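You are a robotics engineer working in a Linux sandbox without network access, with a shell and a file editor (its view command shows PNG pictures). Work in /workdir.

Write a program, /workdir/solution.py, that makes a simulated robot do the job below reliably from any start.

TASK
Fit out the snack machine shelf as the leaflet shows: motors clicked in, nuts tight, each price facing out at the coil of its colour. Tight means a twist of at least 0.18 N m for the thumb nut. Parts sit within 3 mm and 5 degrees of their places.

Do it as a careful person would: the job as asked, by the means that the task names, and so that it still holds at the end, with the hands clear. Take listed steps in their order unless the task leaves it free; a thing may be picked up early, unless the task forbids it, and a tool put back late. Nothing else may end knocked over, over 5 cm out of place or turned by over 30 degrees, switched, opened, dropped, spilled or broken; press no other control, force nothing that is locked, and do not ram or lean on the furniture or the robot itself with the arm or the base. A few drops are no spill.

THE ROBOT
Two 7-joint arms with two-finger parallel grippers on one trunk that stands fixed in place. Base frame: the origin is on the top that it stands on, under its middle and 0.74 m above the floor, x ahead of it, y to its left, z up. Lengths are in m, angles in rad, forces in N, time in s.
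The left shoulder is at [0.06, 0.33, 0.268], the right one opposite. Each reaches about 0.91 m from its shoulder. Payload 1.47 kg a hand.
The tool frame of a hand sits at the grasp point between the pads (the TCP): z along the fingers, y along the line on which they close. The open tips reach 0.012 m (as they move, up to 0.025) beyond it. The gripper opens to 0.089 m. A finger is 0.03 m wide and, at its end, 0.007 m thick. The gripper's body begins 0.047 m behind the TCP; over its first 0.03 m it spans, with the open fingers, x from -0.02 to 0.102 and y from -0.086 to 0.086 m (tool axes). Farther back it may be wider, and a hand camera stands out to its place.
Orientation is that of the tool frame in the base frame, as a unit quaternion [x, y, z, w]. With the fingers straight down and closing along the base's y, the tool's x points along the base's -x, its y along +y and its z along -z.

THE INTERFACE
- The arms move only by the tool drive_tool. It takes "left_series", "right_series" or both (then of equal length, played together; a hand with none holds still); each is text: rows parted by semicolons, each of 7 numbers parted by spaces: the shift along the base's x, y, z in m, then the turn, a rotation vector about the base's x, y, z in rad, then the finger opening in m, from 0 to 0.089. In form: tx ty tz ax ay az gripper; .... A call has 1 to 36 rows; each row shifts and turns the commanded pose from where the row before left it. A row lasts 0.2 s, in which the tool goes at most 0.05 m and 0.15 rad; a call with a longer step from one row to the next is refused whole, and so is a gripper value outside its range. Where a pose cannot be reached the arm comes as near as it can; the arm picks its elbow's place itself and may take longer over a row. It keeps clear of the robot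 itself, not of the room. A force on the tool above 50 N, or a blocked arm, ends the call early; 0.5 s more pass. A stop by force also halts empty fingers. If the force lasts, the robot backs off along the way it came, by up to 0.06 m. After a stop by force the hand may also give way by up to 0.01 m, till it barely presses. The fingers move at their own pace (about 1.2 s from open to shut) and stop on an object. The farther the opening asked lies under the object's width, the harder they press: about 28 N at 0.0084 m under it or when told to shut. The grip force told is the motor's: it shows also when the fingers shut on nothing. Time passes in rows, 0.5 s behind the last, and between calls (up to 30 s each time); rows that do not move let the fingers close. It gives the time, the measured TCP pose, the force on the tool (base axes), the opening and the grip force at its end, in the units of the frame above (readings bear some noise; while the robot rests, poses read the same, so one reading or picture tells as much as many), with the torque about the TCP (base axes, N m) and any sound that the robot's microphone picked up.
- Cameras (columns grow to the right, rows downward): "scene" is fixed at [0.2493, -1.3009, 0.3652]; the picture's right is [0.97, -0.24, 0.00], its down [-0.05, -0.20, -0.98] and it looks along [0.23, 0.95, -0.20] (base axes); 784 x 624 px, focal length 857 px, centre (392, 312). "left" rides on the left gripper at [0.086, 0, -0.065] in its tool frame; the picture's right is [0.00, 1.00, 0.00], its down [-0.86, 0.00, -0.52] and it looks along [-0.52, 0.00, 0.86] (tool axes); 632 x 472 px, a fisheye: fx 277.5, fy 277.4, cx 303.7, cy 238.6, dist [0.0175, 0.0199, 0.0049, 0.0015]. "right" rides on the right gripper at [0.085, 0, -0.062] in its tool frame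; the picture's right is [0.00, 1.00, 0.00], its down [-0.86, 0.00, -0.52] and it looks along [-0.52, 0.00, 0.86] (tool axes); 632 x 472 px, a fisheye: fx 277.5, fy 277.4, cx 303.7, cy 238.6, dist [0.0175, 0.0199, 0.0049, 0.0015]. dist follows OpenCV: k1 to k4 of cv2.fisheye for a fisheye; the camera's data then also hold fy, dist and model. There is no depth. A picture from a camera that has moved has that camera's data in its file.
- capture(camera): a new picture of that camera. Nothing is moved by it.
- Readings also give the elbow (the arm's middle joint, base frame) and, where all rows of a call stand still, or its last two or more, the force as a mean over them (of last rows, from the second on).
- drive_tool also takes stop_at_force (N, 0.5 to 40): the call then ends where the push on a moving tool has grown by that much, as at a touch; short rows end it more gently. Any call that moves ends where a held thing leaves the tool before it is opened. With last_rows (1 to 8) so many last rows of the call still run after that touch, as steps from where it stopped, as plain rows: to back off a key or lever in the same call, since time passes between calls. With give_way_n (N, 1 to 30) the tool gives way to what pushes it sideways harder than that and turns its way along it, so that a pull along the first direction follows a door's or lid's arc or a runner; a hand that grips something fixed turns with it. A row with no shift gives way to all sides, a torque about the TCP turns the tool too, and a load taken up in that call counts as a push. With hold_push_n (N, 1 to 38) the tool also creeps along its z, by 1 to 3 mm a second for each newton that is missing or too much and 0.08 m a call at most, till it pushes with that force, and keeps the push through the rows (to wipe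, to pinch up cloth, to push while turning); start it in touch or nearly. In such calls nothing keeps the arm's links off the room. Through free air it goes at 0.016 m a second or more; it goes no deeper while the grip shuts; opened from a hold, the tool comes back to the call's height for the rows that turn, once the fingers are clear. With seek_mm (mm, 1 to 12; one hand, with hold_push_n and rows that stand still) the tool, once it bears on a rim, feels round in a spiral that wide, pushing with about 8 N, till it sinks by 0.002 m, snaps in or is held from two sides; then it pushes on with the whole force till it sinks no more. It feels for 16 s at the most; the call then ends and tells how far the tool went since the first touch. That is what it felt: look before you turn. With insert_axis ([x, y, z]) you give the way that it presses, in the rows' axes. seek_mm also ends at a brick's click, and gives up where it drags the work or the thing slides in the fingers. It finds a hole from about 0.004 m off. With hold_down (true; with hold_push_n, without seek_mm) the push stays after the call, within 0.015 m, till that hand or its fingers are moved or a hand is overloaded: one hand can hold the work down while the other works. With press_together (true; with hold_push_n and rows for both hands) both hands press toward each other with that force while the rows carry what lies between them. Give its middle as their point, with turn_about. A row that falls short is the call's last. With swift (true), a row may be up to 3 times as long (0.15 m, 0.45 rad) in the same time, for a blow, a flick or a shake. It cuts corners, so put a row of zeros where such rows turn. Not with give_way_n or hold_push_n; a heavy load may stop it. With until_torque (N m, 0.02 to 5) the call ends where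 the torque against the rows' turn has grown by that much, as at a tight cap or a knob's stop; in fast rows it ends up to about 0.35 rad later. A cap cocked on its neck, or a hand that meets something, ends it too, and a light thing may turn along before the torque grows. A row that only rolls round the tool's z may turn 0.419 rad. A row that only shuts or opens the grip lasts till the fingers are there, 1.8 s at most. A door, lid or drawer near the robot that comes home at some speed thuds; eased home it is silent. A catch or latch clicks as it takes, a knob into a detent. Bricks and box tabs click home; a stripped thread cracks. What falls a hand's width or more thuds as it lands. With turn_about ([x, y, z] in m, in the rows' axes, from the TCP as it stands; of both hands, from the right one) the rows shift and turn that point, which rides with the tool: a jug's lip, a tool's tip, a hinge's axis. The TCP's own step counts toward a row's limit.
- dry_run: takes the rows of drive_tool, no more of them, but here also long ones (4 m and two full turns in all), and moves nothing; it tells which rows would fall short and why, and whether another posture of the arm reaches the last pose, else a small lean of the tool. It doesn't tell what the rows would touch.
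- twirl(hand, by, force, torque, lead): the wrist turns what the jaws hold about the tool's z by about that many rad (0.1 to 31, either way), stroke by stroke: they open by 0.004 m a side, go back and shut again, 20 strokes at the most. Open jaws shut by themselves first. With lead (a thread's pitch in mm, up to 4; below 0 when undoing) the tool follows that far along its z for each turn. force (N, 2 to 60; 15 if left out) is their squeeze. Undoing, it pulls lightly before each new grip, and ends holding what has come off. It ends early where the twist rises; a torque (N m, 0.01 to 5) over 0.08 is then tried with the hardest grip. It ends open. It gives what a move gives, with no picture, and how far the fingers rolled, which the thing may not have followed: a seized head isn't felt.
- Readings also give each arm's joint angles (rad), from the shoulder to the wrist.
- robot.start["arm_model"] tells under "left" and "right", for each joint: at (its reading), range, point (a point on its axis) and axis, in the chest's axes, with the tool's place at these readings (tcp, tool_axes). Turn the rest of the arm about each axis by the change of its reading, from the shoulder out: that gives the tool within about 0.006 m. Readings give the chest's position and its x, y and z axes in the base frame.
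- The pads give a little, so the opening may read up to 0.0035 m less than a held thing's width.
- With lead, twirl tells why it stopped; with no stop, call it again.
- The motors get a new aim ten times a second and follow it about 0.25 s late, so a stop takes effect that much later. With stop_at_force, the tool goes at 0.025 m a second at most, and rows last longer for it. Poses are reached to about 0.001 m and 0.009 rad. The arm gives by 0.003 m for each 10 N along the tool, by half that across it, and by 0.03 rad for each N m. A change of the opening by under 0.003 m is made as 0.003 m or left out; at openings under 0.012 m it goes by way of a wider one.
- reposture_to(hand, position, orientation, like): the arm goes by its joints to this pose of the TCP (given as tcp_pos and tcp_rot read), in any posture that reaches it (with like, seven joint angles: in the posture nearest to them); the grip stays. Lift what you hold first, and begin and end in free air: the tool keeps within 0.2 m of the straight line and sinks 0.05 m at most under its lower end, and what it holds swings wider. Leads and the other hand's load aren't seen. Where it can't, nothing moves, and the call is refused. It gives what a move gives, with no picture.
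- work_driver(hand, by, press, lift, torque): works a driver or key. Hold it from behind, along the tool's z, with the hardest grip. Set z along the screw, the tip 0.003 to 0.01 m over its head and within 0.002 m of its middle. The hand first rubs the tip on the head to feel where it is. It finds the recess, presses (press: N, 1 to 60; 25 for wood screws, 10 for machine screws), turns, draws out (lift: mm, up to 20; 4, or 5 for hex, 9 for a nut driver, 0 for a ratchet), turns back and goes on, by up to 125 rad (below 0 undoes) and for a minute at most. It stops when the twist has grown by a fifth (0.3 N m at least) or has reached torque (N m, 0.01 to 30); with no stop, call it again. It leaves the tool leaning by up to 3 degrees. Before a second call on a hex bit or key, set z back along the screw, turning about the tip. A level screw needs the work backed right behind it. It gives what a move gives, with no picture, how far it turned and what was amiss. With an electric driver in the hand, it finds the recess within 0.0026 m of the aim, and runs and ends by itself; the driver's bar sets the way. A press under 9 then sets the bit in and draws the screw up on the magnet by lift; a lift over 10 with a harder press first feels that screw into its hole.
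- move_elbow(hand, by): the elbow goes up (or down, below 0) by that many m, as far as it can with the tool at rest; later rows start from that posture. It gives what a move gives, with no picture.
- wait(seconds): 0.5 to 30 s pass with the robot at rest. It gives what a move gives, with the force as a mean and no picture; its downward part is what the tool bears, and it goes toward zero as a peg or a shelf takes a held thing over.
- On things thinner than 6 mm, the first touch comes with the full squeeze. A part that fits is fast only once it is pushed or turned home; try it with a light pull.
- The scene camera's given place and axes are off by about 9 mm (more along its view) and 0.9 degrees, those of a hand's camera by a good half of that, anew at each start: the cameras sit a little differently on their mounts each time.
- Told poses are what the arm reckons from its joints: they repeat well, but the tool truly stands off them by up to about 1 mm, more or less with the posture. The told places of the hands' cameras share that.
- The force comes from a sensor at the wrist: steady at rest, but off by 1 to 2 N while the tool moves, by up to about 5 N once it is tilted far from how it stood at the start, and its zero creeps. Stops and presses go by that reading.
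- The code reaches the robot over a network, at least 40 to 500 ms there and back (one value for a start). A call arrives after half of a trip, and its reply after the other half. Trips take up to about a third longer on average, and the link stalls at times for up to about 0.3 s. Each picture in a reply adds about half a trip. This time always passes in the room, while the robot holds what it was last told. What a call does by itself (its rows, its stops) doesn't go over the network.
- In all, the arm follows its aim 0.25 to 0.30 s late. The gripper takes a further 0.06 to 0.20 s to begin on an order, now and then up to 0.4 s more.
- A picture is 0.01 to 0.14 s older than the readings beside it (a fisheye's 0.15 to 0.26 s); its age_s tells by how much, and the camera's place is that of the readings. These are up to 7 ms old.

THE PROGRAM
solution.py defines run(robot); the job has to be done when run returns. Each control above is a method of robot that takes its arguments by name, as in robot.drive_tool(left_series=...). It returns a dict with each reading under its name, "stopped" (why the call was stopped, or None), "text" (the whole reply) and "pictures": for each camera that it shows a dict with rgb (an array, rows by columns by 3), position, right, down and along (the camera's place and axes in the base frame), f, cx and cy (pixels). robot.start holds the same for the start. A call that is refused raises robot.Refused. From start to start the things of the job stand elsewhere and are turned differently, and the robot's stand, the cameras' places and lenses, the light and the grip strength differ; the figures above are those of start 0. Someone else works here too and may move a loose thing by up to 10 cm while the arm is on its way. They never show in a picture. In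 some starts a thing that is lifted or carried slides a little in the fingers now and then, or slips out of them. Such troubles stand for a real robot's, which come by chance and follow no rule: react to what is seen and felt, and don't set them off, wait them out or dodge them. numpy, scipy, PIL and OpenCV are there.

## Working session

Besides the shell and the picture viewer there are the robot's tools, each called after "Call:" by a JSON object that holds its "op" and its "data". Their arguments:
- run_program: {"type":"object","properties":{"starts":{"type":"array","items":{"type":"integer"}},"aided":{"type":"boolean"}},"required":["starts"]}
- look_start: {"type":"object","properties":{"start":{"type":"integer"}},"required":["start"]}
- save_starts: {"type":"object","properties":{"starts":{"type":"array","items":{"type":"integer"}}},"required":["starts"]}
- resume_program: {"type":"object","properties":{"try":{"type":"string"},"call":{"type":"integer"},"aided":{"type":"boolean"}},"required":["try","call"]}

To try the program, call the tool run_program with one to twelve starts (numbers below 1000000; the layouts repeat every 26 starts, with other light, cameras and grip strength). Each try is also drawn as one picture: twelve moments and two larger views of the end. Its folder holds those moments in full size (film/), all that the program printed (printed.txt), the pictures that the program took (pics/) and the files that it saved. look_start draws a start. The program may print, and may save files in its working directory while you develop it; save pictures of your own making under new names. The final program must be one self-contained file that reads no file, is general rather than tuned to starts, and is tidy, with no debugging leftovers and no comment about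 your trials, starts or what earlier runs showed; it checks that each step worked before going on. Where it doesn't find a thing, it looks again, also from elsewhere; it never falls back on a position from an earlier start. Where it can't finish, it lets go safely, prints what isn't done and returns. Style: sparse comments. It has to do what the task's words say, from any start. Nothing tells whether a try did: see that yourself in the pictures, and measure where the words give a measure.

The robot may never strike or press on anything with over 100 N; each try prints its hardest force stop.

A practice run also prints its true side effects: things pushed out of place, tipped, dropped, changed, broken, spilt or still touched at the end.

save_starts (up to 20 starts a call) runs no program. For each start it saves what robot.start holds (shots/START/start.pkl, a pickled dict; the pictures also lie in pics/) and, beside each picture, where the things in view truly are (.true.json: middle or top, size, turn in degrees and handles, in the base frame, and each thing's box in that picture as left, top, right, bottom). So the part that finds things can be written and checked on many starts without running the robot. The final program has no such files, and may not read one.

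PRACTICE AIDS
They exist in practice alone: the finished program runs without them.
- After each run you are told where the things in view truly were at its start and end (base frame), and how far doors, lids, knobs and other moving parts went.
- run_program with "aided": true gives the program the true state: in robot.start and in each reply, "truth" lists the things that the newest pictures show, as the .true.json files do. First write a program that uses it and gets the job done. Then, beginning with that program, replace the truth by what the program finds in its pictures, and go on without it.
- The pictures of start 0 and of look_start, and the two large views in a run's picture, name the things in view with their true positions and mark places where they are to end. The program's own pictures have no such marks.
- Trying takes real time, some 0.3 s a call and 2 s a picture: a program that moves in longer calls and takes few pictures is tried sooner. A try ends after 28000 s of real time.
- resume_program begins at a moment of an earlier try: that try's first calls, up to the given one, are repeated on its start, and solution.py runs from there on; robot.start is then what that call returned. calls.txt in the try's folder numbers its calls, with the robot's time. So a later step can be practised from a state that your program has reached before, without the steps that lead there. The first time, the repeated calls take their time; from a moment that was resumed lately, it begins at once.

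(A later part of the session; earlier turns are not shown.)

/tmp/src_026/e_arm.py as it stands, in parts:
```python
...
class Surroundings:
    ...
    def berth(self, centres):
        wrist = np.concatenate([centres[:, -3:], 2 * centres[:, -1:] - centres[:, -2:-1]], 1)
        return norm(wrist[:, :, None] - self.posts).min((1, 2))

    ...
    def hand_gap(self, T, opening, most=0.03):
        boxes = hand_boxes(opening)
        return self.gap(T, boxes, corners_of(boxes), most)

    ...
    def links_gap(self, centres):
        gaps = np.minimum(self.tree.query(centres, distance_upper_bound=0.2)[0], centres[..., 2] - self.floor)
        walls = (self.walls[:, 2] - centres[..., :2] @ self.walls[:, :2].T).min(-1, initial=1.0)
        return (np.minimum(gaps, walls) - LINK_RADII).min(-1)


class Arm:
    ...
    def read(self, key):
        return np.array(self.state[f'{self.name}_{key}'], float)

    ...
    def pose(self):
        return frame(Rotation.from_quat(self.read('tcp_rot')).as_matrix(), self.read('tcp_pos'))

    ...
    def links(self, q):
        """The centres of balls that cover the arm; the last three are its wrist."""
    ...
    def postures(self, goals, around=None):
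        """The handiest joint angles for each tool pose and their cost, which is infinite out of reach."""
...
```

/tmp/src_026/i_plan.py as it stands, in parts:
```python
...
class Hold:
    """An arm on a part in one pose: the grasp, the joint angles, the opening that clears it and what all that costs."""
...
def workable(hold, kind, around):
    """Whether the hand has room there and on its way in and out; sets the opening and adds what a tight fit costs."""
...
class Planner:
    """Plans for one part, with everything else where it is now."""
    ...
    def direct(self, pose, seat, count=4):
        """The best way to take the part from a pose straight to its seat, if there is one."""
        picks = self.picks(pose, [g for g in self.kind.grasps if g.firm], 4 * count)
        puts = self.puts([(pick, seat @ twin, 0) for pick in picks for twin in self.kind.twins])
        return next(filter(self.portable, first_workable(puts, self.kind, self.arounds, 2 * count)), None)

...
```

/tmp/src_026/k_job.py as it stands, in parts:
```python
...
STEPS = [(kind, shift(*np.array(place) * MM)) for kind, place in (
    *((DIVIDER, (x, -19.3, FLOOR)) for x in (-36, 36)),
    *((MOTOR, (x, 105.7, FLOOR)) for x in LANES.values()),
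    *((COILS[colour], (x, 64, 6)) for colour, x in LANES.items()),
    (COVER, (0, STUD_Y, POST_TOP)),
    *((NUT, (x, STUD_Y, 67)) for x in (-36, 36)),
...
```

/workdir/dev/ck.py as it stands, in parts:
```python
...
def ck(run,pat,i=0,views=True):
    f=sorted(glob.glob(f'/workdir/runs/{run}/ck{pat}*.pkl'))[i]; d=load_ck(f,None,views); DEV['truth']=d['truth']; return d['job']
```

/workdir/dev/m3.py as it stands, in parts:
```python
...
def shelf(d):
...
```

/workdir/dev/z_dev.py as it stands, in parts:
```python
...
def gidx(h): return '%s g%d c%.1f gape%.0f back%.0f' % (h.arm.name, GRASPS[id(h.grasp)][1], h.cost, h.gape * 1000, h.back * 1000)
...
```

```bash
cd /workdir; sed -n 50,85p src/i_plan.py; cat dev/ck.py; awk '$1>=484 && $1<=540' runs/026_start76/log.txt | grep -v "snap \(left\|right\)" | grep -v "  \. " | cut -c1-220
```

```text
    if around.hand_gap(T, grasp.width, 0.001) < 0.0003 or berth < BERTH[0]:
        return False
    hold.cost += 12 * np.exp((BERTH[0] - berth) / 0.02)
    own = carry(inv(grasp.pose), kind.shape.cloud).T
    ways = [T, moved(T, 0.015 * Z)] + [T @ shift(0, 0, -back) for back in (0.012, 0.03, 0.055)]
    room, hold.gape = max((round(min(boxes_gap(hand_boxes(gape), own, 0.008), *(around.hand_gap(W, gape, 0.008) for W in ways)), 5),
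                           gape) for gape in grasp.gapes)
    if room < 0.0007:
        return False
    backs = np.array([0.085, 0.065, 0.045])
    tools = np.array([T @ shift(0, 0, -back) for back in backs])
    joints, found = arm.chain.settle(tools, np.tile(hold.q, (3, 1)))
    found &= (around.links_gap(arm.links(joints)) > 0.005) & [around.hand_gap(W, 0.05, 0.007) > 0.006 for W in tools]
    extra = np.maximum(arm.strain(joints) - arm.strain(hold.q[None]), 0) + 6 * (joints[:, 5] * hold.q[5] < 0) + (0, 1, 2)
    extra[~found] = np.inf
    hold.back, hold.cost = backs[extra.argmin()], hold.cost + 6 * np.exp(-room / 0.002) + extra.min()
    return hold.cost < np.inf


@functools.lru_cache(None)
def room_between(giving, taking):
    """The gap between two hands on one part, provided that both can point downward."""
    giver = carry(inv(taking.pose) @ giving.pose, hand_kind(round(giving.width / MM)).shape.cloud)
    return boxes_gap(hand_boxes(taking.gapes[-1]), giver.T, 0.02) * (abs(giving.pose[:3, 2] @ taking.pose[:3, 2]) < 0.7)


def first_workable(options, kind, arounds, count, tries=120):
    found = (hold for hold in options[:tries] if workable(hold, kind, arounds[hold.arm]))
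    return sorted(itertools.islice(found, count), key=lambda hold: hold.cost)


class Planner:
    """Plans for one part, with everything else where it is now."""

    def __init__(self, table, thing):
        self.table, self.thing, self.kind = table, thing, thing.kind
import glob
for f in sorted(glob.glob('/workdir/src/[a-y]_*.py')): exec(compile(open(f).read(),f,'exec'))
exec(compile(open('/workdir/dev/z_dev.py').read(),'z_dev','exec'))
exec(open('/workdir/dev/lib.py').read().split("np.set_printoptions",1)[1].split('\n',1)[1])
DEV['echo']=True
def ck(run,pat,i=0,views=True):
    f=sorted(glob.glob(f'/workdir/runs/{run}/ck{pat}*.pkl'))[i]; d=load_ck(f,None,views); DEV['truth']=d['truth']; return d['job']
488 t1308 c124 inspect red price tag m431 l-1 e0.78 c0.46 x300  ERR [-1.0, -1.0, -1.0] yaw-0 tilt 0/0 off [-0.3  0.2 -0. ] [-0.1, -0.1, 0.8]
488 t1308 c124 ATTEMPT 12 yellow price tag
488 t1308 c146 PLAN yellow price tag rest pick right g0 c0.2 gape25 back85 put right g0 c1.6 gape25 back85 lift24 
495 t1341 c146 refit True yellow price tag [0.0, 0.0, -0.1] [0.7 0.2 0. ] ERR [0.0, 1.0, -0.0] yaw0 tilt 0/0
503 t1357 c146 gauge_load  [0.1 0.1 0.1] [-0.0, -0.0, 0.0] ERR [1.0, 1.0, -0.0] yaw0 tilt 31/31
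506 t1362 c146 lower short -0.3 off [-0.5  0.3 -0.3]
506 t1362 c146 LOSE yellow price tag
509 t1368 c146 ATTEMPT 12 yellow price tag
514 t1375 c147 search yellow price tag m402 l252 e0.84 c0.71 x289  ERR [1.0, 1.0, -0.0] yaw0 tilt 90/90
519 t1384 c149 search yellow price tag m823 l506 e0.86 c0.72 x566  ERR [1.0, 1.0, -1.0] yaw0 tilt 90/90
519 t1384 c149 stands rack ERR [0.0, 0.0, -0.0] yaw1 tilt 0/0 holder ERR [1.0, 0.0, -0.0] yaw-0 tilt 0/0
519 t1384 c151 PLAN yellow price tag rest pick right g6 c0.8 gape66 back85 put right g6 c15.1 gape66 back85 lift24 
524 t1394 c151 refit True yellow price tag [0.0, -0.0, 0.0] [-0.2  0.  -0. ] ERR [1.0, 1.0, -1.0] yaw0 tilt 90/90
532 t1408 c151 gauge_load  [-0.1  0.   0.1] [0.0, 0.0, -0.0] ERR [1.0, 0.0, -0.0] yaw0 tilt 90/90
535 t1414 c152 lower short -0.3 off [ 0.2  0.2 -0.3]
538 t1418 c152 ATTEMPT 12 yellow price tag
538 t1418 c154 PLAN yellow price tag rest pick right g6 c0.8 gape66 back85 put right g6 c15.1 gape66 back85 lift24 
```

```bash
cd /workdir; cat src/e_arm.py
```

```text
# ---------------------------------------------------------------- arms

class Snag(Exception):
    """A step did not go as planned."""


class Refusal(Snag):
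    """The robot would not do it, and nothing moved."""


BALL = np.array([unit(v) for v in itertools.product((-1, 0, 1), repeat=3) if any(v)])
LINK_RADII = np.array([55, 50, 65, 65, 66, 54, 54, 54, 54, 50, 46, 46, 48, 60, 58, 50]) * MM
BERTH = 0.175, 0.21  # the least and the safe distance of a wrist from the other arm's column and upper arm
STRIDES = np.array([0.7, 0.6, 0.7, 0.7, 1.0, 1.0, 1.8])  # over longer ones the robot may pick a way of its own
RISES = np.array([0, 0.012, 0.024, 0.036, 0.05, 0.07, 0.09, 0.12, 0.16, 0.2, 0.25, 0.3])


def corners_of(boxes):
    return np.concatenate([boxes[:, [0, 1, 2], pick] for pick in itertools.product((0, 1), repeat=3)])


def boxes_gap(boxes, points, most=0.03):
    """The least distance from any of the boxes to any of the points, which are given as three rows."""
    boxes = boxes.astype(np.float32)
    for axis in range(3):
        points = points[:, (points[axis] > boxes[:, axis, 0].min() - most) & (points[axis] < boxes[:, axis, 1].max() + most)]
    squares = sum(np.maximum(np.maximum(boxes[:, axis, :1] - points[axis], points[axis] - boxes[:, axis, 1:]), 0) ** 2
                  for axis in range(3))
    return float(squares.min(initial=most ** 2)) ** 0.5


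def between(start, end, reach, swing=0.13):
    """Poses along a straight move, at most reach and swing apart."""
    step, roll = end[:3, 3] - start[:3, 3], untwist(end @ inv(start))[3:]
    count = int(max(1, np.ceil(norm(step) / reach), np.ceil(norm(roll) / swing)))
    return [frame(Rotation.from_rotvec(roll * s).as_matrix() @ start[:3, :3], start[:3, 3] + step * s)
            for s in np.arange(1, count + 1) / count]


def thinned(poses):
    """As few of some closely spaced poses as will do for rows."""
    rows = [poses[0]]
    for T, ahead in zip(poses[1:], poses[2:]):
        step = untwist(inv(rows[-1]) @ ahead)
        if norm(step[:3]) > 0.036 or norm(step[3:]) > 0.14:
            rows += between(rows[-1], T, 0.045, 0.145)
    return rows + between(rows[-1], poses[-1], 0.045, 0.145)


def alike(q0, q1):
    """Whether the arm gets from one posture to the other by itself, with no swing of its elbow or flip of its wrist."""
    return (np.abs(q0 - q1)[[2, 4, 6]] < (0.5, 1.2, 2.6)).all() and min(q0[5], q1[5]) > 0.25 and max(q0[3], q1[3]) < 2.9


def shortest(joints, places, firsts, lasts, clear, tries):
    """The cheapest chain of postures whose legs prove clear. The first ones may begin it and the next end it, at a cost."""
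    a, b, count = len(firsts), len(firsts) + len(lasts), len(joints)
    costs = np.zeros((count + 2, count + 2))
    costs[:count, :count] = 0.1 + norm(places[:, None] - places) + 0.1 * norm(joints[:, None] - joints)
    costs[:, :a] = costs[a:b] = 0
    costs[count, :a], costs[a:b, count + 1] = np.add(firsts, 0.1), np.add(lasts, 0.1)
    proven = set()
    for _ in range(tries):
        before, chain = dijkstra(costs, indices=count, return_predecessors=True)[1], [count + 1]
        while chain[0] >= 0 and chain[0] != count:
            chain.insert(0, before[chain[0]])
        if chain[0] < 0:
            break
        for leg in zip(chain[1:-2], chain[2:-1]):
            if leg not in proven and not clear(*joints[list(leg)]):
                costs[leg] = 0
                break
            proven.add(leg)
        else:
            return list(joints[chain[1:-1]])
    return None


class Surroundings:
    """What an arm has to keep clear of: points on things, the table top and the walls."""

    def __init__(self, points, column, floor, walls, posts):
        self.points, self.floor, self.walls = np.vstack([points, column]).T.astype(np.float32, 'C'), floor, walls
        self.tree, self.posts = cKDTree(points), posts

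    def berth(self, centres):
        wrist = np.concatenate([centres[:, -3:], 2 * centres[:, -1:] - centres[:, -2:-1]], 1)
        return norm(wrist[:, :, None] - self.posts).min((1, 2))

    def room_gap(self, points):
        return (self.walls[:, 2] - points[:, :2] @ self.walls[:, :2].T).min(initial=1.0)

    def gap(self, T, boxes, hull, most):
        hull, back = carry(T, hull), inv(T).astype(np.float32)
        gap = min(hull[:, 2].min() - self.floor, self.room_gap(hull))
        return gap if gap < 0 else min(gap, boxes_gap(boxes, back[:3, :3] @ self.points + back[:3, 3:], most))

    def hand_gap(self, T, opening, most=0.03):
        boxes = hand_boxes(opening)
        return self.gap(T, boxes, corners_of(boxes), most)

    def load_gap(self, T, kind, most=0.03):
        return self.gap(T, kind.bounds[None], kind.hull, most)

    def links_gap(self, centres):
        gaps = np.minimum(self.tree.query(centres, distance_upper_bound=0.2)[0], centres[..., 2] - self.floor)
        walls = (self.walls[:, 2] - centres[..., :2] @ self.walls[:, :2].T).min(-1, initial=1.0)
        return (np.minimum(gaps, walls) - LINK_RADII).min(-1)


class Arm:
    def __init__(self, robot, state, name):
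        self.robot, self.state, self.name = robot, state, name
        self.chain = Chain(state['arm_model'][name], frame(np.array(state['chest axes']).T, state['chest position']))
        self.aim, self.jaw, self.load = self.pose, min(self.read('opening'), 0.089), None
        self.column, self.camera, self.sounds = Thing(COLUMN, shift(*self.chain.shoulder[:2])), None, ''

    def read(self, key):
        return np.array(self.state[f'{self.name}_{key}'], float)

    @property
    def pose(self):
        return frame(Rotation.from_quat(self.read('tcp_rot')).as_matrix(), self.read('tcp_pos'))

    @property
    def joints(self):
        return self.read('joint angles')

    @property
    def hand(self):
        return Thing(hand_kind(int(round(self.read('opening') / MM))), self.pose)

    def posts(self, q=None):
        """Points along the column and, given a posture, the upper arm."""
        column = np.linspace(self.chain.shoulder * (1, 1, 0), self.chain.shoulder, 8)
        return column if q is None else np.vstack([column, np.linspace(column[-1], self.chain.forward(q)[1][0, 3], 8)])

    def links(self, q):
        """The centres of balls that cover the arm; the last three are its wrist."""
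        T, points, axes = self.chain.forward(q)
        shoulder, elbow, wrist, flange = points[:, 0], points[:, 3], points[:, 5], T[:, :3, 3] - 0.165 * T[:, :3, 2]
        upper = [shoulder + (points[:, 2] - shoulder) * along + axes[:, 1] * aside
                 for along, aside in ((0, 0.052), (0.3, 0.04), (0.45, 0), (0.8, 0))]
        inward = -self.chain.sense * axes[:, 4]
        bend = wrist + inward * 0.265
        fore = [elbow + (bend - elbow) * along - axes[:, 3] * aside
                for along, aside in ((0, 0), (0, 0.064), (0.5, 0.062), (1, 0.055), (1, 0))]
        fore += [wrist + inward * back - axes[:, 5] * aside for back, aside in ((0.19, 0), (0.13, 0.015), (0.07, 0.05), (0, 0.042))]
        return np.stack(upper + fore + [wrist, flange - 0.075 * T[:, :3, 2], flange], 1)

    def cloud(self, q):
        """Points on the hand and on the space round the links that the robot keeps the other arm out of."""
        balls = self.links(q)[0][:, None] + (LINK_RADII[:, None, None] + 0.02) * BALL
        boxes = hand_boxes(self.read('opening'))
        hand = boxes.mean(2)[:, None] + np.ptp(boxes, axis=2)[:, None] / 2 * np.sign(BALL)
        return np.vstack([balls.reshape(-1, 3), carry(self.chain.forward(q)[0][0], hand.reshape(-1, 3))])

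    def postures(self, goals, around=None):
        """The handiest joint angles for each tool pose and their cost, which is infinite out of reach."""
        goals = np.array(goals).reshape(-1, 4, 4)
        best, costs = np.zeros((len(goals), 7)), np.full(len(goals), np.inf)
        for swing, wrist in ((0, 0), (0, 1.3), (0, -1.3), (0.5, 0), (-0.5, 0), (0.85, 0.7), (-0.85, -0.7)):
            pending = np.flatnonzero(costs > 0.5 + 2 * abs(swing))
            if len(pending):
                q, found = self.chain.settle(goals[pending], self.chain.seeds(goals[pending], swing, wrist), 18)
                q[:, [0, 4, 6]] = wrap(q[:, [0, 4, 6]])
                gap = around.links_gap(self.links(q)) if around else 1.0
                cost = np.where(found & (gap > 0.012), self.strain(q) + 3 * np.exp(-np.abs(gap) / 0.025), np.inf)
                better = cost < costs[pending]
                best[pending[better]], costs[pending[better]] = q[better], cost[better]
        return best, costs

    def nearby(self, goal, q):
        """The joint angles for a tool pose in the same posture as q, if there are any."""
        q, found = self.chain.settle(goal[None], q[None])
        return q[0] if found[0] and self.strain(q)[0] < np.inf else None

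    def strain(self, q):
        room = self.chain.room(q)
        tight = np.maximum(1 - room / (0.3, 0.3, 0.3, 0.2, 0.5, 0.3, 0.55), 0)
        cost = (4 * (tight ** 2).sum(1) + 2 * np.abs(q[:, 2]) + 2 * q[:, 2] ** 2 + 0.3 * q[:, 4] ** 2
                + 4 * np.exp(-(q[:, 5] / 0.25) ** 2) + 2 * (q[:, 5] < 0) + 3 * np.maximum(1 - q[:, 3], 0))
        return np.where(room.min(1) > 0.05, cost, np.inf)

    def path(self, q0, q1):
        """Closely spaced joint angles from one posture to another, and the tool's poses there."""
        places = self.chain.forward(np.linspace(q0, q1, 5))[0][:, :3, 3]
        joints = np.linspace(q0, q1, int(max(norm(np.diff(places, axis=0)).sum() / 0.011, np.abs(q1 - q0).max() / 0.07)) + 2)
        return joints, self.chain.forward(joints)[0]

    def vias(self, q0, q1, level):
        """Postures scattered about the way between two others, and about the first if that is cramped."""
        random, count = np.random.default_rng(0), 150
        shares = np.clip(random.uniform((0, -0.7, -0.7), (1, 1.7, 1.7), (count, 3)), 0, 1)
        seeds, scatter = q0 + (q1 - q0) * shares[:, (0, 1, 1, 1, 1, 1, 2)], random.uniform(0.2, 1, count)
        seeds[:, 6] += scatter * random.normal(0, 0.6, count)
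        poses = self.chain.forward(seeds)[0]
        outward = poses[:, :2, 3] - self.chain.shoulder[:2]
        radius = np.abs(norm(outward) + scatter * random.normal(-0.04, 0.08, count) - 0.17) + 0.17
        poses[:, :2, 3] = self.chain.shoulder[:2] + unit(outward) * radius[:, None]
        poses[:, 2, 3] = level + 0.3 * random.uniform(0.3, 1, count) ** 2
        joints, found = self.chain.settle(poses, seeds, 12)
        joints = np.vstack([joints[found], q0 + random.normal(0, 0.45, (count * (self.strain(q0[None])[0] > 8), 7))])
        return joints[self.chain.room(joints).min(1) > 0.1]

    def route(self, around, start, q0, goal, q1, opening, load=None, squeeze=0.0):
        """Postures along a short clear way, the first above the start and the last above the goal.

        The load is a kind and its pose in the hand."""
        ends = np.array([start[:3, 3], goal[:3, 3]])
        margin = (0.016 + 0.05 * load[0].shape.radius if load and alike(q0, q1) else 0.022) - squeeze
        elbow_room = min(0.005, around.links_gap(self.links(q0))[0] - 0.003) - squeeze
        berth = min(BERTH[1], around.berth(self.links([q0, q1])).min() - 0.006)

        def roomy(joints):
            centres = self.links(joints)
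            return (around.links_gap(centres) > elbow_room) & (around.berth(centres) > berth)

        def free(T, most=np.inf):
            need = min(most, margin, 0.002 + 0.5 * norm(ends - T[:3, 3]).min())
            return (around.hand_gap(T, opening, 1.01 * need) > need
                    and (not load or around.load_gap(T @ load[1], load[0], 1.01 * need) > need))

        def clear(a, b):
            joints, poses = self.path(a, b)
            return all(free(poses[i]) for i in np.argsort((np.arange(len(poses)) * 0.382 + 0.5) % 1)) and roomy(joints).all()

        def above(T, q):
            poses, stops = np.array([moved(T, rise * Z) for rise in RISES]), []
            joints, found = self.chain.settle(poses, np.tile(q, (len(RISES), 1)))
            found = found & (self.chain.room(joints).min(1) > 0.01) & roomy(joints) | (RISES == 0)
            for T, q, rise, reached in zip(poses, joints, RISES, found):
                if reached and free(T):
                    stops.append((q, rise))
                elif not reached or stops and rise > 0.05 and not free(T, 0.003):
                    break
            return stops

        firsts, lasts = above(start, q0), above(goal, q1)
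        for wide in (False, True) if firsts and lasts else ():
            if wide:
                firsts, lasts, margin = firsts[::3], lasts[::3], min(margin, 0.016)
            nodes = [q for q, _ in firsts + lasts]
            if wide:
                vias = self.vias(q0, q1, ends[:, 2].min())
                vias = vias[roomy(vias)]
                nodes += [q for q, T in zip(vias, self.chain.forward(vias)[0]) if free(T)]
            found = shortest(np.array(nodes), self.chain.forward(nodes)[0][:, :3, 3],
                             [rise for _, rise in firsts], [rise for _, rise in lasts], clear, 500 if wide else 70)
            if found:
                return found
        return None

    def call(self, control, **arguments):
        try:
            self.state.update({'heard': None, **getattr(self.robot, control)(**arguments)})
        except self.robot.Refused as refusal:
            raise Refusal(refusal) from None
        self.sounds += self.state['heard'] or ''
        return self.state['stopped']

    def drive(self, poses, jaw=None, **options):
        """Plays tool poses as rows and tells why the call stopped, if it did."""
        self.jaw = self.jaw if jaw is None else jaw
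        stopped = None
        for first in range(0, len(poses), 36):
            rows = []
            for T in poses[first:first + 36]:
                rows.append([*(T[:3, 3] - self.aim[:3, 3]), *untwist(T @ inv(self.aim))[3:], self.jaw])
                self.aim = T
            series = '; '.join(' '.join(f'{v:.5f}' for v in row) for row in rows)
            stopped = self.call('drive_tool', **{self.name + '_series': series}, **options)
            if stopped:
                break
        self.catch_up(stopped or 'hold_push_n' in options)
        return stopped

    def catch_up(self, fully):
        lag = untwist(inv(self.aim) @ self.pose)
        if fully:
            self.aim = self.pose
        elif norm(self.read('wrist_force')) < 5:
            self.aim = self.aim @ twist(lag * (1 if norm(lag[:3]) > 0.0035 or norm(lag[3:]) > 0.035 else 0.15))

    def follow(self, poses, jaw=None):
        for _ in range(2):
            stopped = self.drive(poses, jaw)
            miss = untwist(inv(poses[-1]) @ self.pose)
            if stopped:
                raise Snag(stopped)
            if norm(miss[:3]) < 0.004 and norm(miss[3:]) < 0.04:
                return
            if norm(miss[:3]) > 0.012:
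                break
            poses = between(self.aim, poses[-1], 0.005)
        raise Snag('the arm fell short')

    def glide(self, goal, reach=0.03, jaw=None):
        self.follow(between(self.aim, goal, reach), jaw)

    def feel(self, goals, force, reach=0.004):
        """Moves through the goals until it touches something, and tells whether it did."""
        stopped = self.drive([T for a, b in zip([self.aim, *goals], goals) for T in between(a, b, reach)], stop_at_force=force)
        if stopped and 'force' not in stopped:
            raise Snag(stopped)
        return bool(stopped)

    def close_in(self, goal, way, last, force, beyond=0.0):
        """Feels its way to the goal, making up for its lag before the last stretch; tells how far short it stopped."""
        if not self.feel([moved(goal, -way * max(last + 0.006, 0.7 * (goal - self.aim)[:3, 3] @ way)), moved(goal, -way * (last + 0.004))], force):
            aim = goal @ inv(self.pose) @ self.aim
            self.feel([moved(aim, -way * last), moved(aim, way * beyond)], force, 0.002)
        return (goal - self.pose)[:3, 3] @ way

    def set_jaw(self, opening):
        self.drive([self.aim], opening)

    def way(self, around, goal, q, jaw=None, squeeze=0.0):
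        opening, load = max(jaw or 0, self.read('opening')), self.load and (self.load.kind, self.load.pose)
        return self.route(around, self.aim, self.joints, goal, q, opening, load, squeeze)

    def travel(self, around, goal, q, jaw=None, replans=2):
        knots = None if q is None else self.way(around, goal, q, jaw) or self.way(around, goal, q, jaw, 0.01)
        if knots is None:
            raise Snag('no clear way')
        tops = self.chain.forward(knots)[0]
        by_rows, rows = self.load and alike(self.joints, q), between(self.aim, tops[0], 0.025)
        for first, last in zip(knots, knots[1:]):
            by_joints = not by_rows and np.abs(last - first).max() > 0.35
            stops = np.linspace(first, last, 2 + int(by_joints * (np.abs(last - first) / STRIDES).max()))
            for a, b in zip(stops, stops[1:]):
                poses = self.path(a, b)[1]
                if by_joints:
                    if rows and norm(untwist(inv(self.aim) @ rows[-1]) * (1, 1, 1, 0.1, 0.1, 0.1)) > 0.003:
                        self.follow(rows)
                    rows = []
                    if replans and np.abs(self.joints - a).max() > 0.7:
                        return self.travel(around, goal, q, jaw, replans - 1)
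                    if self.reposture(poses[-1], b):
                        continue
                rows += thinned(poses)
        self.follow(rows + [tops[-1]] + between(tops[-1], goal, 0.025), jaw)

    def reposture(self, goal, q):
        try:
            stopped = self.call('reposture_to', hand=self.name, position=goal[:3, 3].tolist(), like=q.tolist(),
                                orientation=Rotation.from_matrix(goal[:3, :3]).as_quat().tolist())
        except Refusal:
            return False
        self.aim = goal
        self.catch_up(stopped)
        if stopped:
            raise Snag(stopped)
        return True
```

View /workdir/runs/026_start76/film.png

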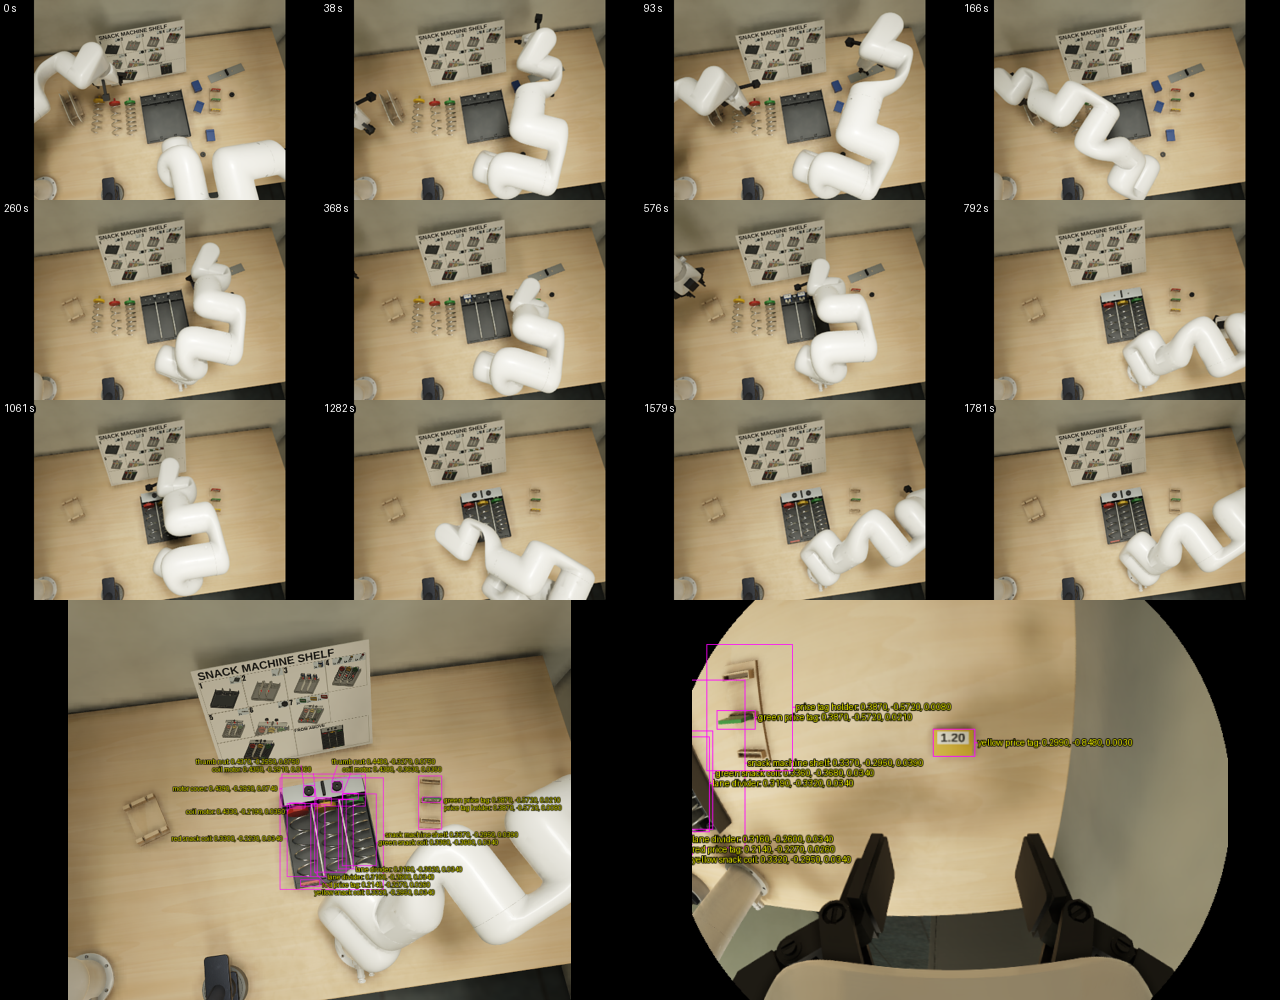

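```bash
cd /workdir; cat src/c_kin.py; cat > dev/t27.py <<'EOF'
exec(open('/workdir/dev/ck.py').read())
run,pat,name=sys.argv[1:4]
job=ck(run,pat,views=False); tb=job.table
th=[t for t in tb.parts if t.kind.name==name and t.seat is None][0]; th.lost=False
pl=Planner(tb,th)
seat=tb.shelf.pose@[s for k,s in STEPS if k is th.kind][0]
print(seat[:3,3], seat[:3,:3].round(2))
for arm,around in pl.arounds.items():
    for i,g in enumerate(th.kind.grasps):
        if not g.firm: continue
        T=seat@g.pose
        q,c=arm.postures([T]); q2,c2=arm.postures([T],around)
        h=Hold(arm,g,seat,q[0],0)
        print(arm.name,i,'cost %.1f %.1f'%(c[0],c2[0]),q[0].round(2),'links %.3f berth %.3f'%(around.links_gap(arm.links(q))[0],around.berth(arm.links(q))[0]),'gap',[round(around.hand_gap(T,w),4) for w in (g.width,*g.gapes)], workable(h,th.kind,around), h.cost, 'cam', T[:3,0].round(1))
t=time.time()
d=pl.direct(th.pose,seat); print(time.time()-t, d and (gidx(d.pick),gidx(d),d.cost))
EOF
OMP_NUM_THREADS=1 python3 dev/t27.py 026_start76 0488_try "yellow price tag"; OMP_NUM_THREADS=1 python3 dev/t27.py 026_start76 0488_try "green price tag"
```

```text
# ---------------------------------------------------------------- arm kinematics

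def spin(axis, angles):
    K = np.cross(np.eye(3), axis)
    return np.eye(3) + np.sin(angles)[:, None, None] * K + (1 - np.cos(angles))[:, None, None] * (K @ K)


class Chain:
    def __init__(self, model, chest):
        self.at = np.array(model['at'])
        self.range = np.array(model['range'])
        self.points = carry(chest, model['point'])
        self.axes = unit(model['axis']) @ chest[:3, :3].T
        self.tool = chest @ frame(Rotation.from_matrix(np.array(model['tool_axes']).T).as_matrix(), model['tcp'])
        self.shoulder = self.points[0]
        self.sense = np.sign(self.axes[0, 2])

    def forward(self, q):
        q = np.atleast_2d(q) - self.at
        R, t = np.tile(np.eye(3), (len(q), 1, 1)), np.zeros((len(q), 3))
        points, axes = [], []
        for i in range(7):
            points.append(R @ self.points[i] + t)
            axes.append(R @ self.axes[i])
            R = R @ spin(self.axes[i], q[:, i])
            t = points[-1] - R @ self.points[i]
        T = np.tile(np.eye(4), (len(q), 1, 1))
        T[:, :3, :3] = R @ self.tool[:3, :3]
        T[:, :3, 3] = R @ self.tool[:3, 3] + t
        return T, np.stack(points, 1), np.stack(axes, 1)

    def settle(self, goals, q, rounds=30):
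        """Newton steps toward the goals with the elbow's swing (third joint) held."""
        q, free = np.array(q, float), [0, 1, 3, 4, 5, 6]
        for _ in range(rounds):
            T, points, axes = self.forward(q)
            swing = Rotation.from_matrix(goals[:, :3, :3] @ T[:, :3, :3].transpose(0, 2, 1)).as_rotvec()
            error = np.c_[goals[:, :3, 3] - T[:, :3, 3], 0.2 * swing]
            miss = norm(error)
            if miss.max() < 1e-5:
                break
            J = np.concatenate([np.cross(axes, T[:, None, :3, 3] - points), 0.2 * axes], 2)[:, free]
            step = np.linalg.solve(J @ J.transpose(0, 2, 1) + 1e-4 * np.eye(6), J @ error[..., None])[..., 0]
            q[:, free] += step / np.maximum(1, np.abs(step).max(1, keepdims=True) / 0.4)
        return q, miss < 5e-4

    def seeds(self, goals, swing, wrist):
        reach = goals[:, :3, 3] - 0.2 * goals[:, :3, 2] - self.shoulder
        azimuth = np.arctan2(reach[:, 1], reach[:, 0])
        far = np.clip(np.hypot(reach[:, 0], reach[:, 1]), 0.2, 0.75)
        q = np.zeros((len(goals), 7))
        q[:, 0] = self.sense * azimuth - swing * 0.8
        q[:, 1], q[:, 2], q[:, 3] = 2.6 * far - 1.15, swing, 3.4 - 2.6 * far
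        q[:, 4], q[:, 5] = wrist, 1.0
        rest = self.forward(q)[0][:, :3, :3].transpose(0, 2, 1) @ goals[:, :3, :3]
        q[:, 6] = self.sense * np.arctan2(rest[:, 1, 0] - rest[:, 0, 1], rest[:, 0, 0] + rest[:, 1, 1])
        return q

    def room(self, q):
        return np.minimum(q - self.range[:, 0], self.range[:, 1] - q)

[ 0.22 -0.3   0.01] [[ 0.03  1.    0.  ]
 [-1.    0.03  0.  ]
 [ 0.   -0.    1.  ]]
left 0 cost 2.0 4.1 [ 1.67  0.88 -0.5   1.36  0.45  1.02  2.69] links -0.045 berth 0.158 gap [0.0083, 0.0049, 0.0071, 0.008] False 0 cam [-0.  1. -0.]
left 1 cost 0.0 1.6 [ 1.33  0.81  0.    1.37  0.    0.96 -0.21] links 0.015 berth 0.159 gap [0.0083, 0.0049, 0.0071, 0.008] False 0 cam [ 0. -1.  0.]
left 2 cost 1.3 2.6 [1.32 0.61 0.   1.84 0.21 0.36 2.74] links 0.020 berth 0.169 gap [0.007, 0.0049, 0.0071, 0.0067] False 0 cam [-0.   0.9 -0.3]
left 3 cost 0.5 1.9 [ 1.32  0.61  0.    1.84  0.21  0.36 -0.4 ] links 0.020 berth 0.169 gap [0.007, 0.0049, 0.0071, 0.0067] False 0 cam [ 0.  -0.9  0.3]
left 4 cost inf inf [0. 0. 0. 0. 0. 0. 0.] links 0.072 berth 0.917 gap [0.007, 0.0063, 0.0071, 0.0067] False inf cam [-0.   0.9  0.3]
left 5 cost inf inf [0. 0. 0. 0. 0. 0. 0.] links 0.072 berth 0.917 gap [0.007, 0.0063, 0.0071, 0.0067] False inf cam [ 0.  -0.9 -0.3]
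right 0 cost inf inf [0. 0. 0. 0. 0. 0. 0.] links 0.213 berth 0.917 gap [0.0083, 0.0049, 0.0071, 0.008] False inf cam [-0.  1. -0.]
right 1 cost inf inf [0. 0. 0. 0. 0. 0. 0.] links 0.213 berth 0.917 gap [0.0083, 0.0049, 0.0071, 0.008] False inf cam [ 0. -1.  0.]
right 2 cost inf inf [0. 0. 0. 0. 0. 0. 0.] links 0.213 berth 0.917 gap [0.007, 0.0049, 0.0071, 0.0067] False inf cam [-0.   0.9 -0.3]
right 3 cost inf inf [0. 0. 0. 0. 0. 0. 0.] links 0.213 berth 0.917 gap [0.007, 0.0049, 0.0071, 0.0067] False inf cam [ 0.  -0.9  0.3]
right 4 cost inf inf [0. 0. 0. 0. 0. 0. 0.] links 0.213 berth 0.917 gap [0.007, 0.0063, 0.0071, 0.0067] False inf cam [-0.   0.9  0.3]
right 5 cost inf inf [0. 0. 0. 0. 0. 0. 0.] links 0.213 berth 0.917 gap [0.007, 0.0063, 0.0071, 0.0067] False inf cam [ 0.  -0.9 -0.3]
0.19152617454528809 None
[ 0.22 -0.37  0.01] [[ 0.03  1.    0.  ]
 [-1.    0.03  0.  ]
 [ 0.   -0.    1.  ]]
left 0 cost 3.7 inf [ 1.35  1.22  0.    0.64 -0.    1.29  2.95] links -0.015 berth 0.148 gap [0.0083, 0.0023, 0.0046, 0.0057] False 0 cam [-0.  1. -0.]
left 1 cost 1.1 inf [ 1.35  1.22  0.    0.64 -0.    1.29 -0.19] links -0.015 berth 0.148 gap [0.0083, 0.0023, 0.0046, 0.0057] False 0 cam [ 0. -1.  0.]
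left 2 cost 1.5 3.3 [1.34 0.82 0.   1.47 0.14 0.51 2.83] links 0.013 berth 0.157 gap [0.007, 0.0012, 0.0052, 0.0067] False 0 cam [-0.   0.9 -0.3]
left 3 cost 0.1 1.9 [ 1.34  0.82  0.    1.47  0.14  0.51 -0.31] links 0.013 berth 0.157 gap [0.007, 0.0012, 0.0052, 0.0067] False 0 cam [ 0.  -0.9  0.3]
left 4 cost inf inf [0. 0. 0. 0. 0. 0. 0.] links 0.072 berth 0.917 gap [0.007, 0.0034, 0.0071, 0.0067] False inf cam [-0.   0.9  0.3]
left 5 cost inf inf [0. 0. 0. 0. 0. 0. 0.] links 0.072 berth 0.917 gap [0.007, 0.0034, 0.0071, 0.0067] False inf cam [ 0.  -0.9 -0.3]
right 0 cost inf inf [0. 0. 0. 0. 0. 0. 0.] links 0.213 berth 0.917 gap [0.0083, 0.0023, 0.0046, 0.0057] False inf cam [-0.  1. -0.]
right 1 cost inf inf [0. 0. 0. 0. 0. 0. 0.] links 0.213 berth 0.917 gap [0.0083, 0.0023, 0.0046, 0.0057] False inf cam [ 0. -1.  0.]
right 2 cost inf inf [0. 0. 0. 0. 0. 0. 0.] links 0.213 berth 0.917 gap [0.007, 0.0012, 0.0052, 0.0067] False inf cam [-0.   0.9 -0.3]
right 3 cost inf inf [0. 0. 0. 0. 0. 0. 0.] links 0.213 berth 0.917 gap [0.007, 0.0012, 0.0052, 0.0067] False inf cam [ 0.  -0.9  0.3]
right 4 cost 4.3 4.3 [-0.99 -0.67  0.5   3.1   0.7   1.01 -2.71] links 0.107 berth 0.741 gap [0.007, 0.0034, 0.0071, 0.0067] True 0.330139320344511 cam [-0.   0.9  0.3]
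right 5 cost 3.7 3.7 [-0.99 -0.67  0.5   3.1   0.7   1.01  0.43] links 0.107 berth 0.741 gap [0.007, 0.0034, 0.0071, 0.0067] True 0.3301393203445315 cam [ 0.  -0.9 -0.3]
0.40656518936157227 ('right g5 c1.1 gape25 back85', 'right g5 c6.3 gape17 back85', np.float64(6.321041447282916))
```

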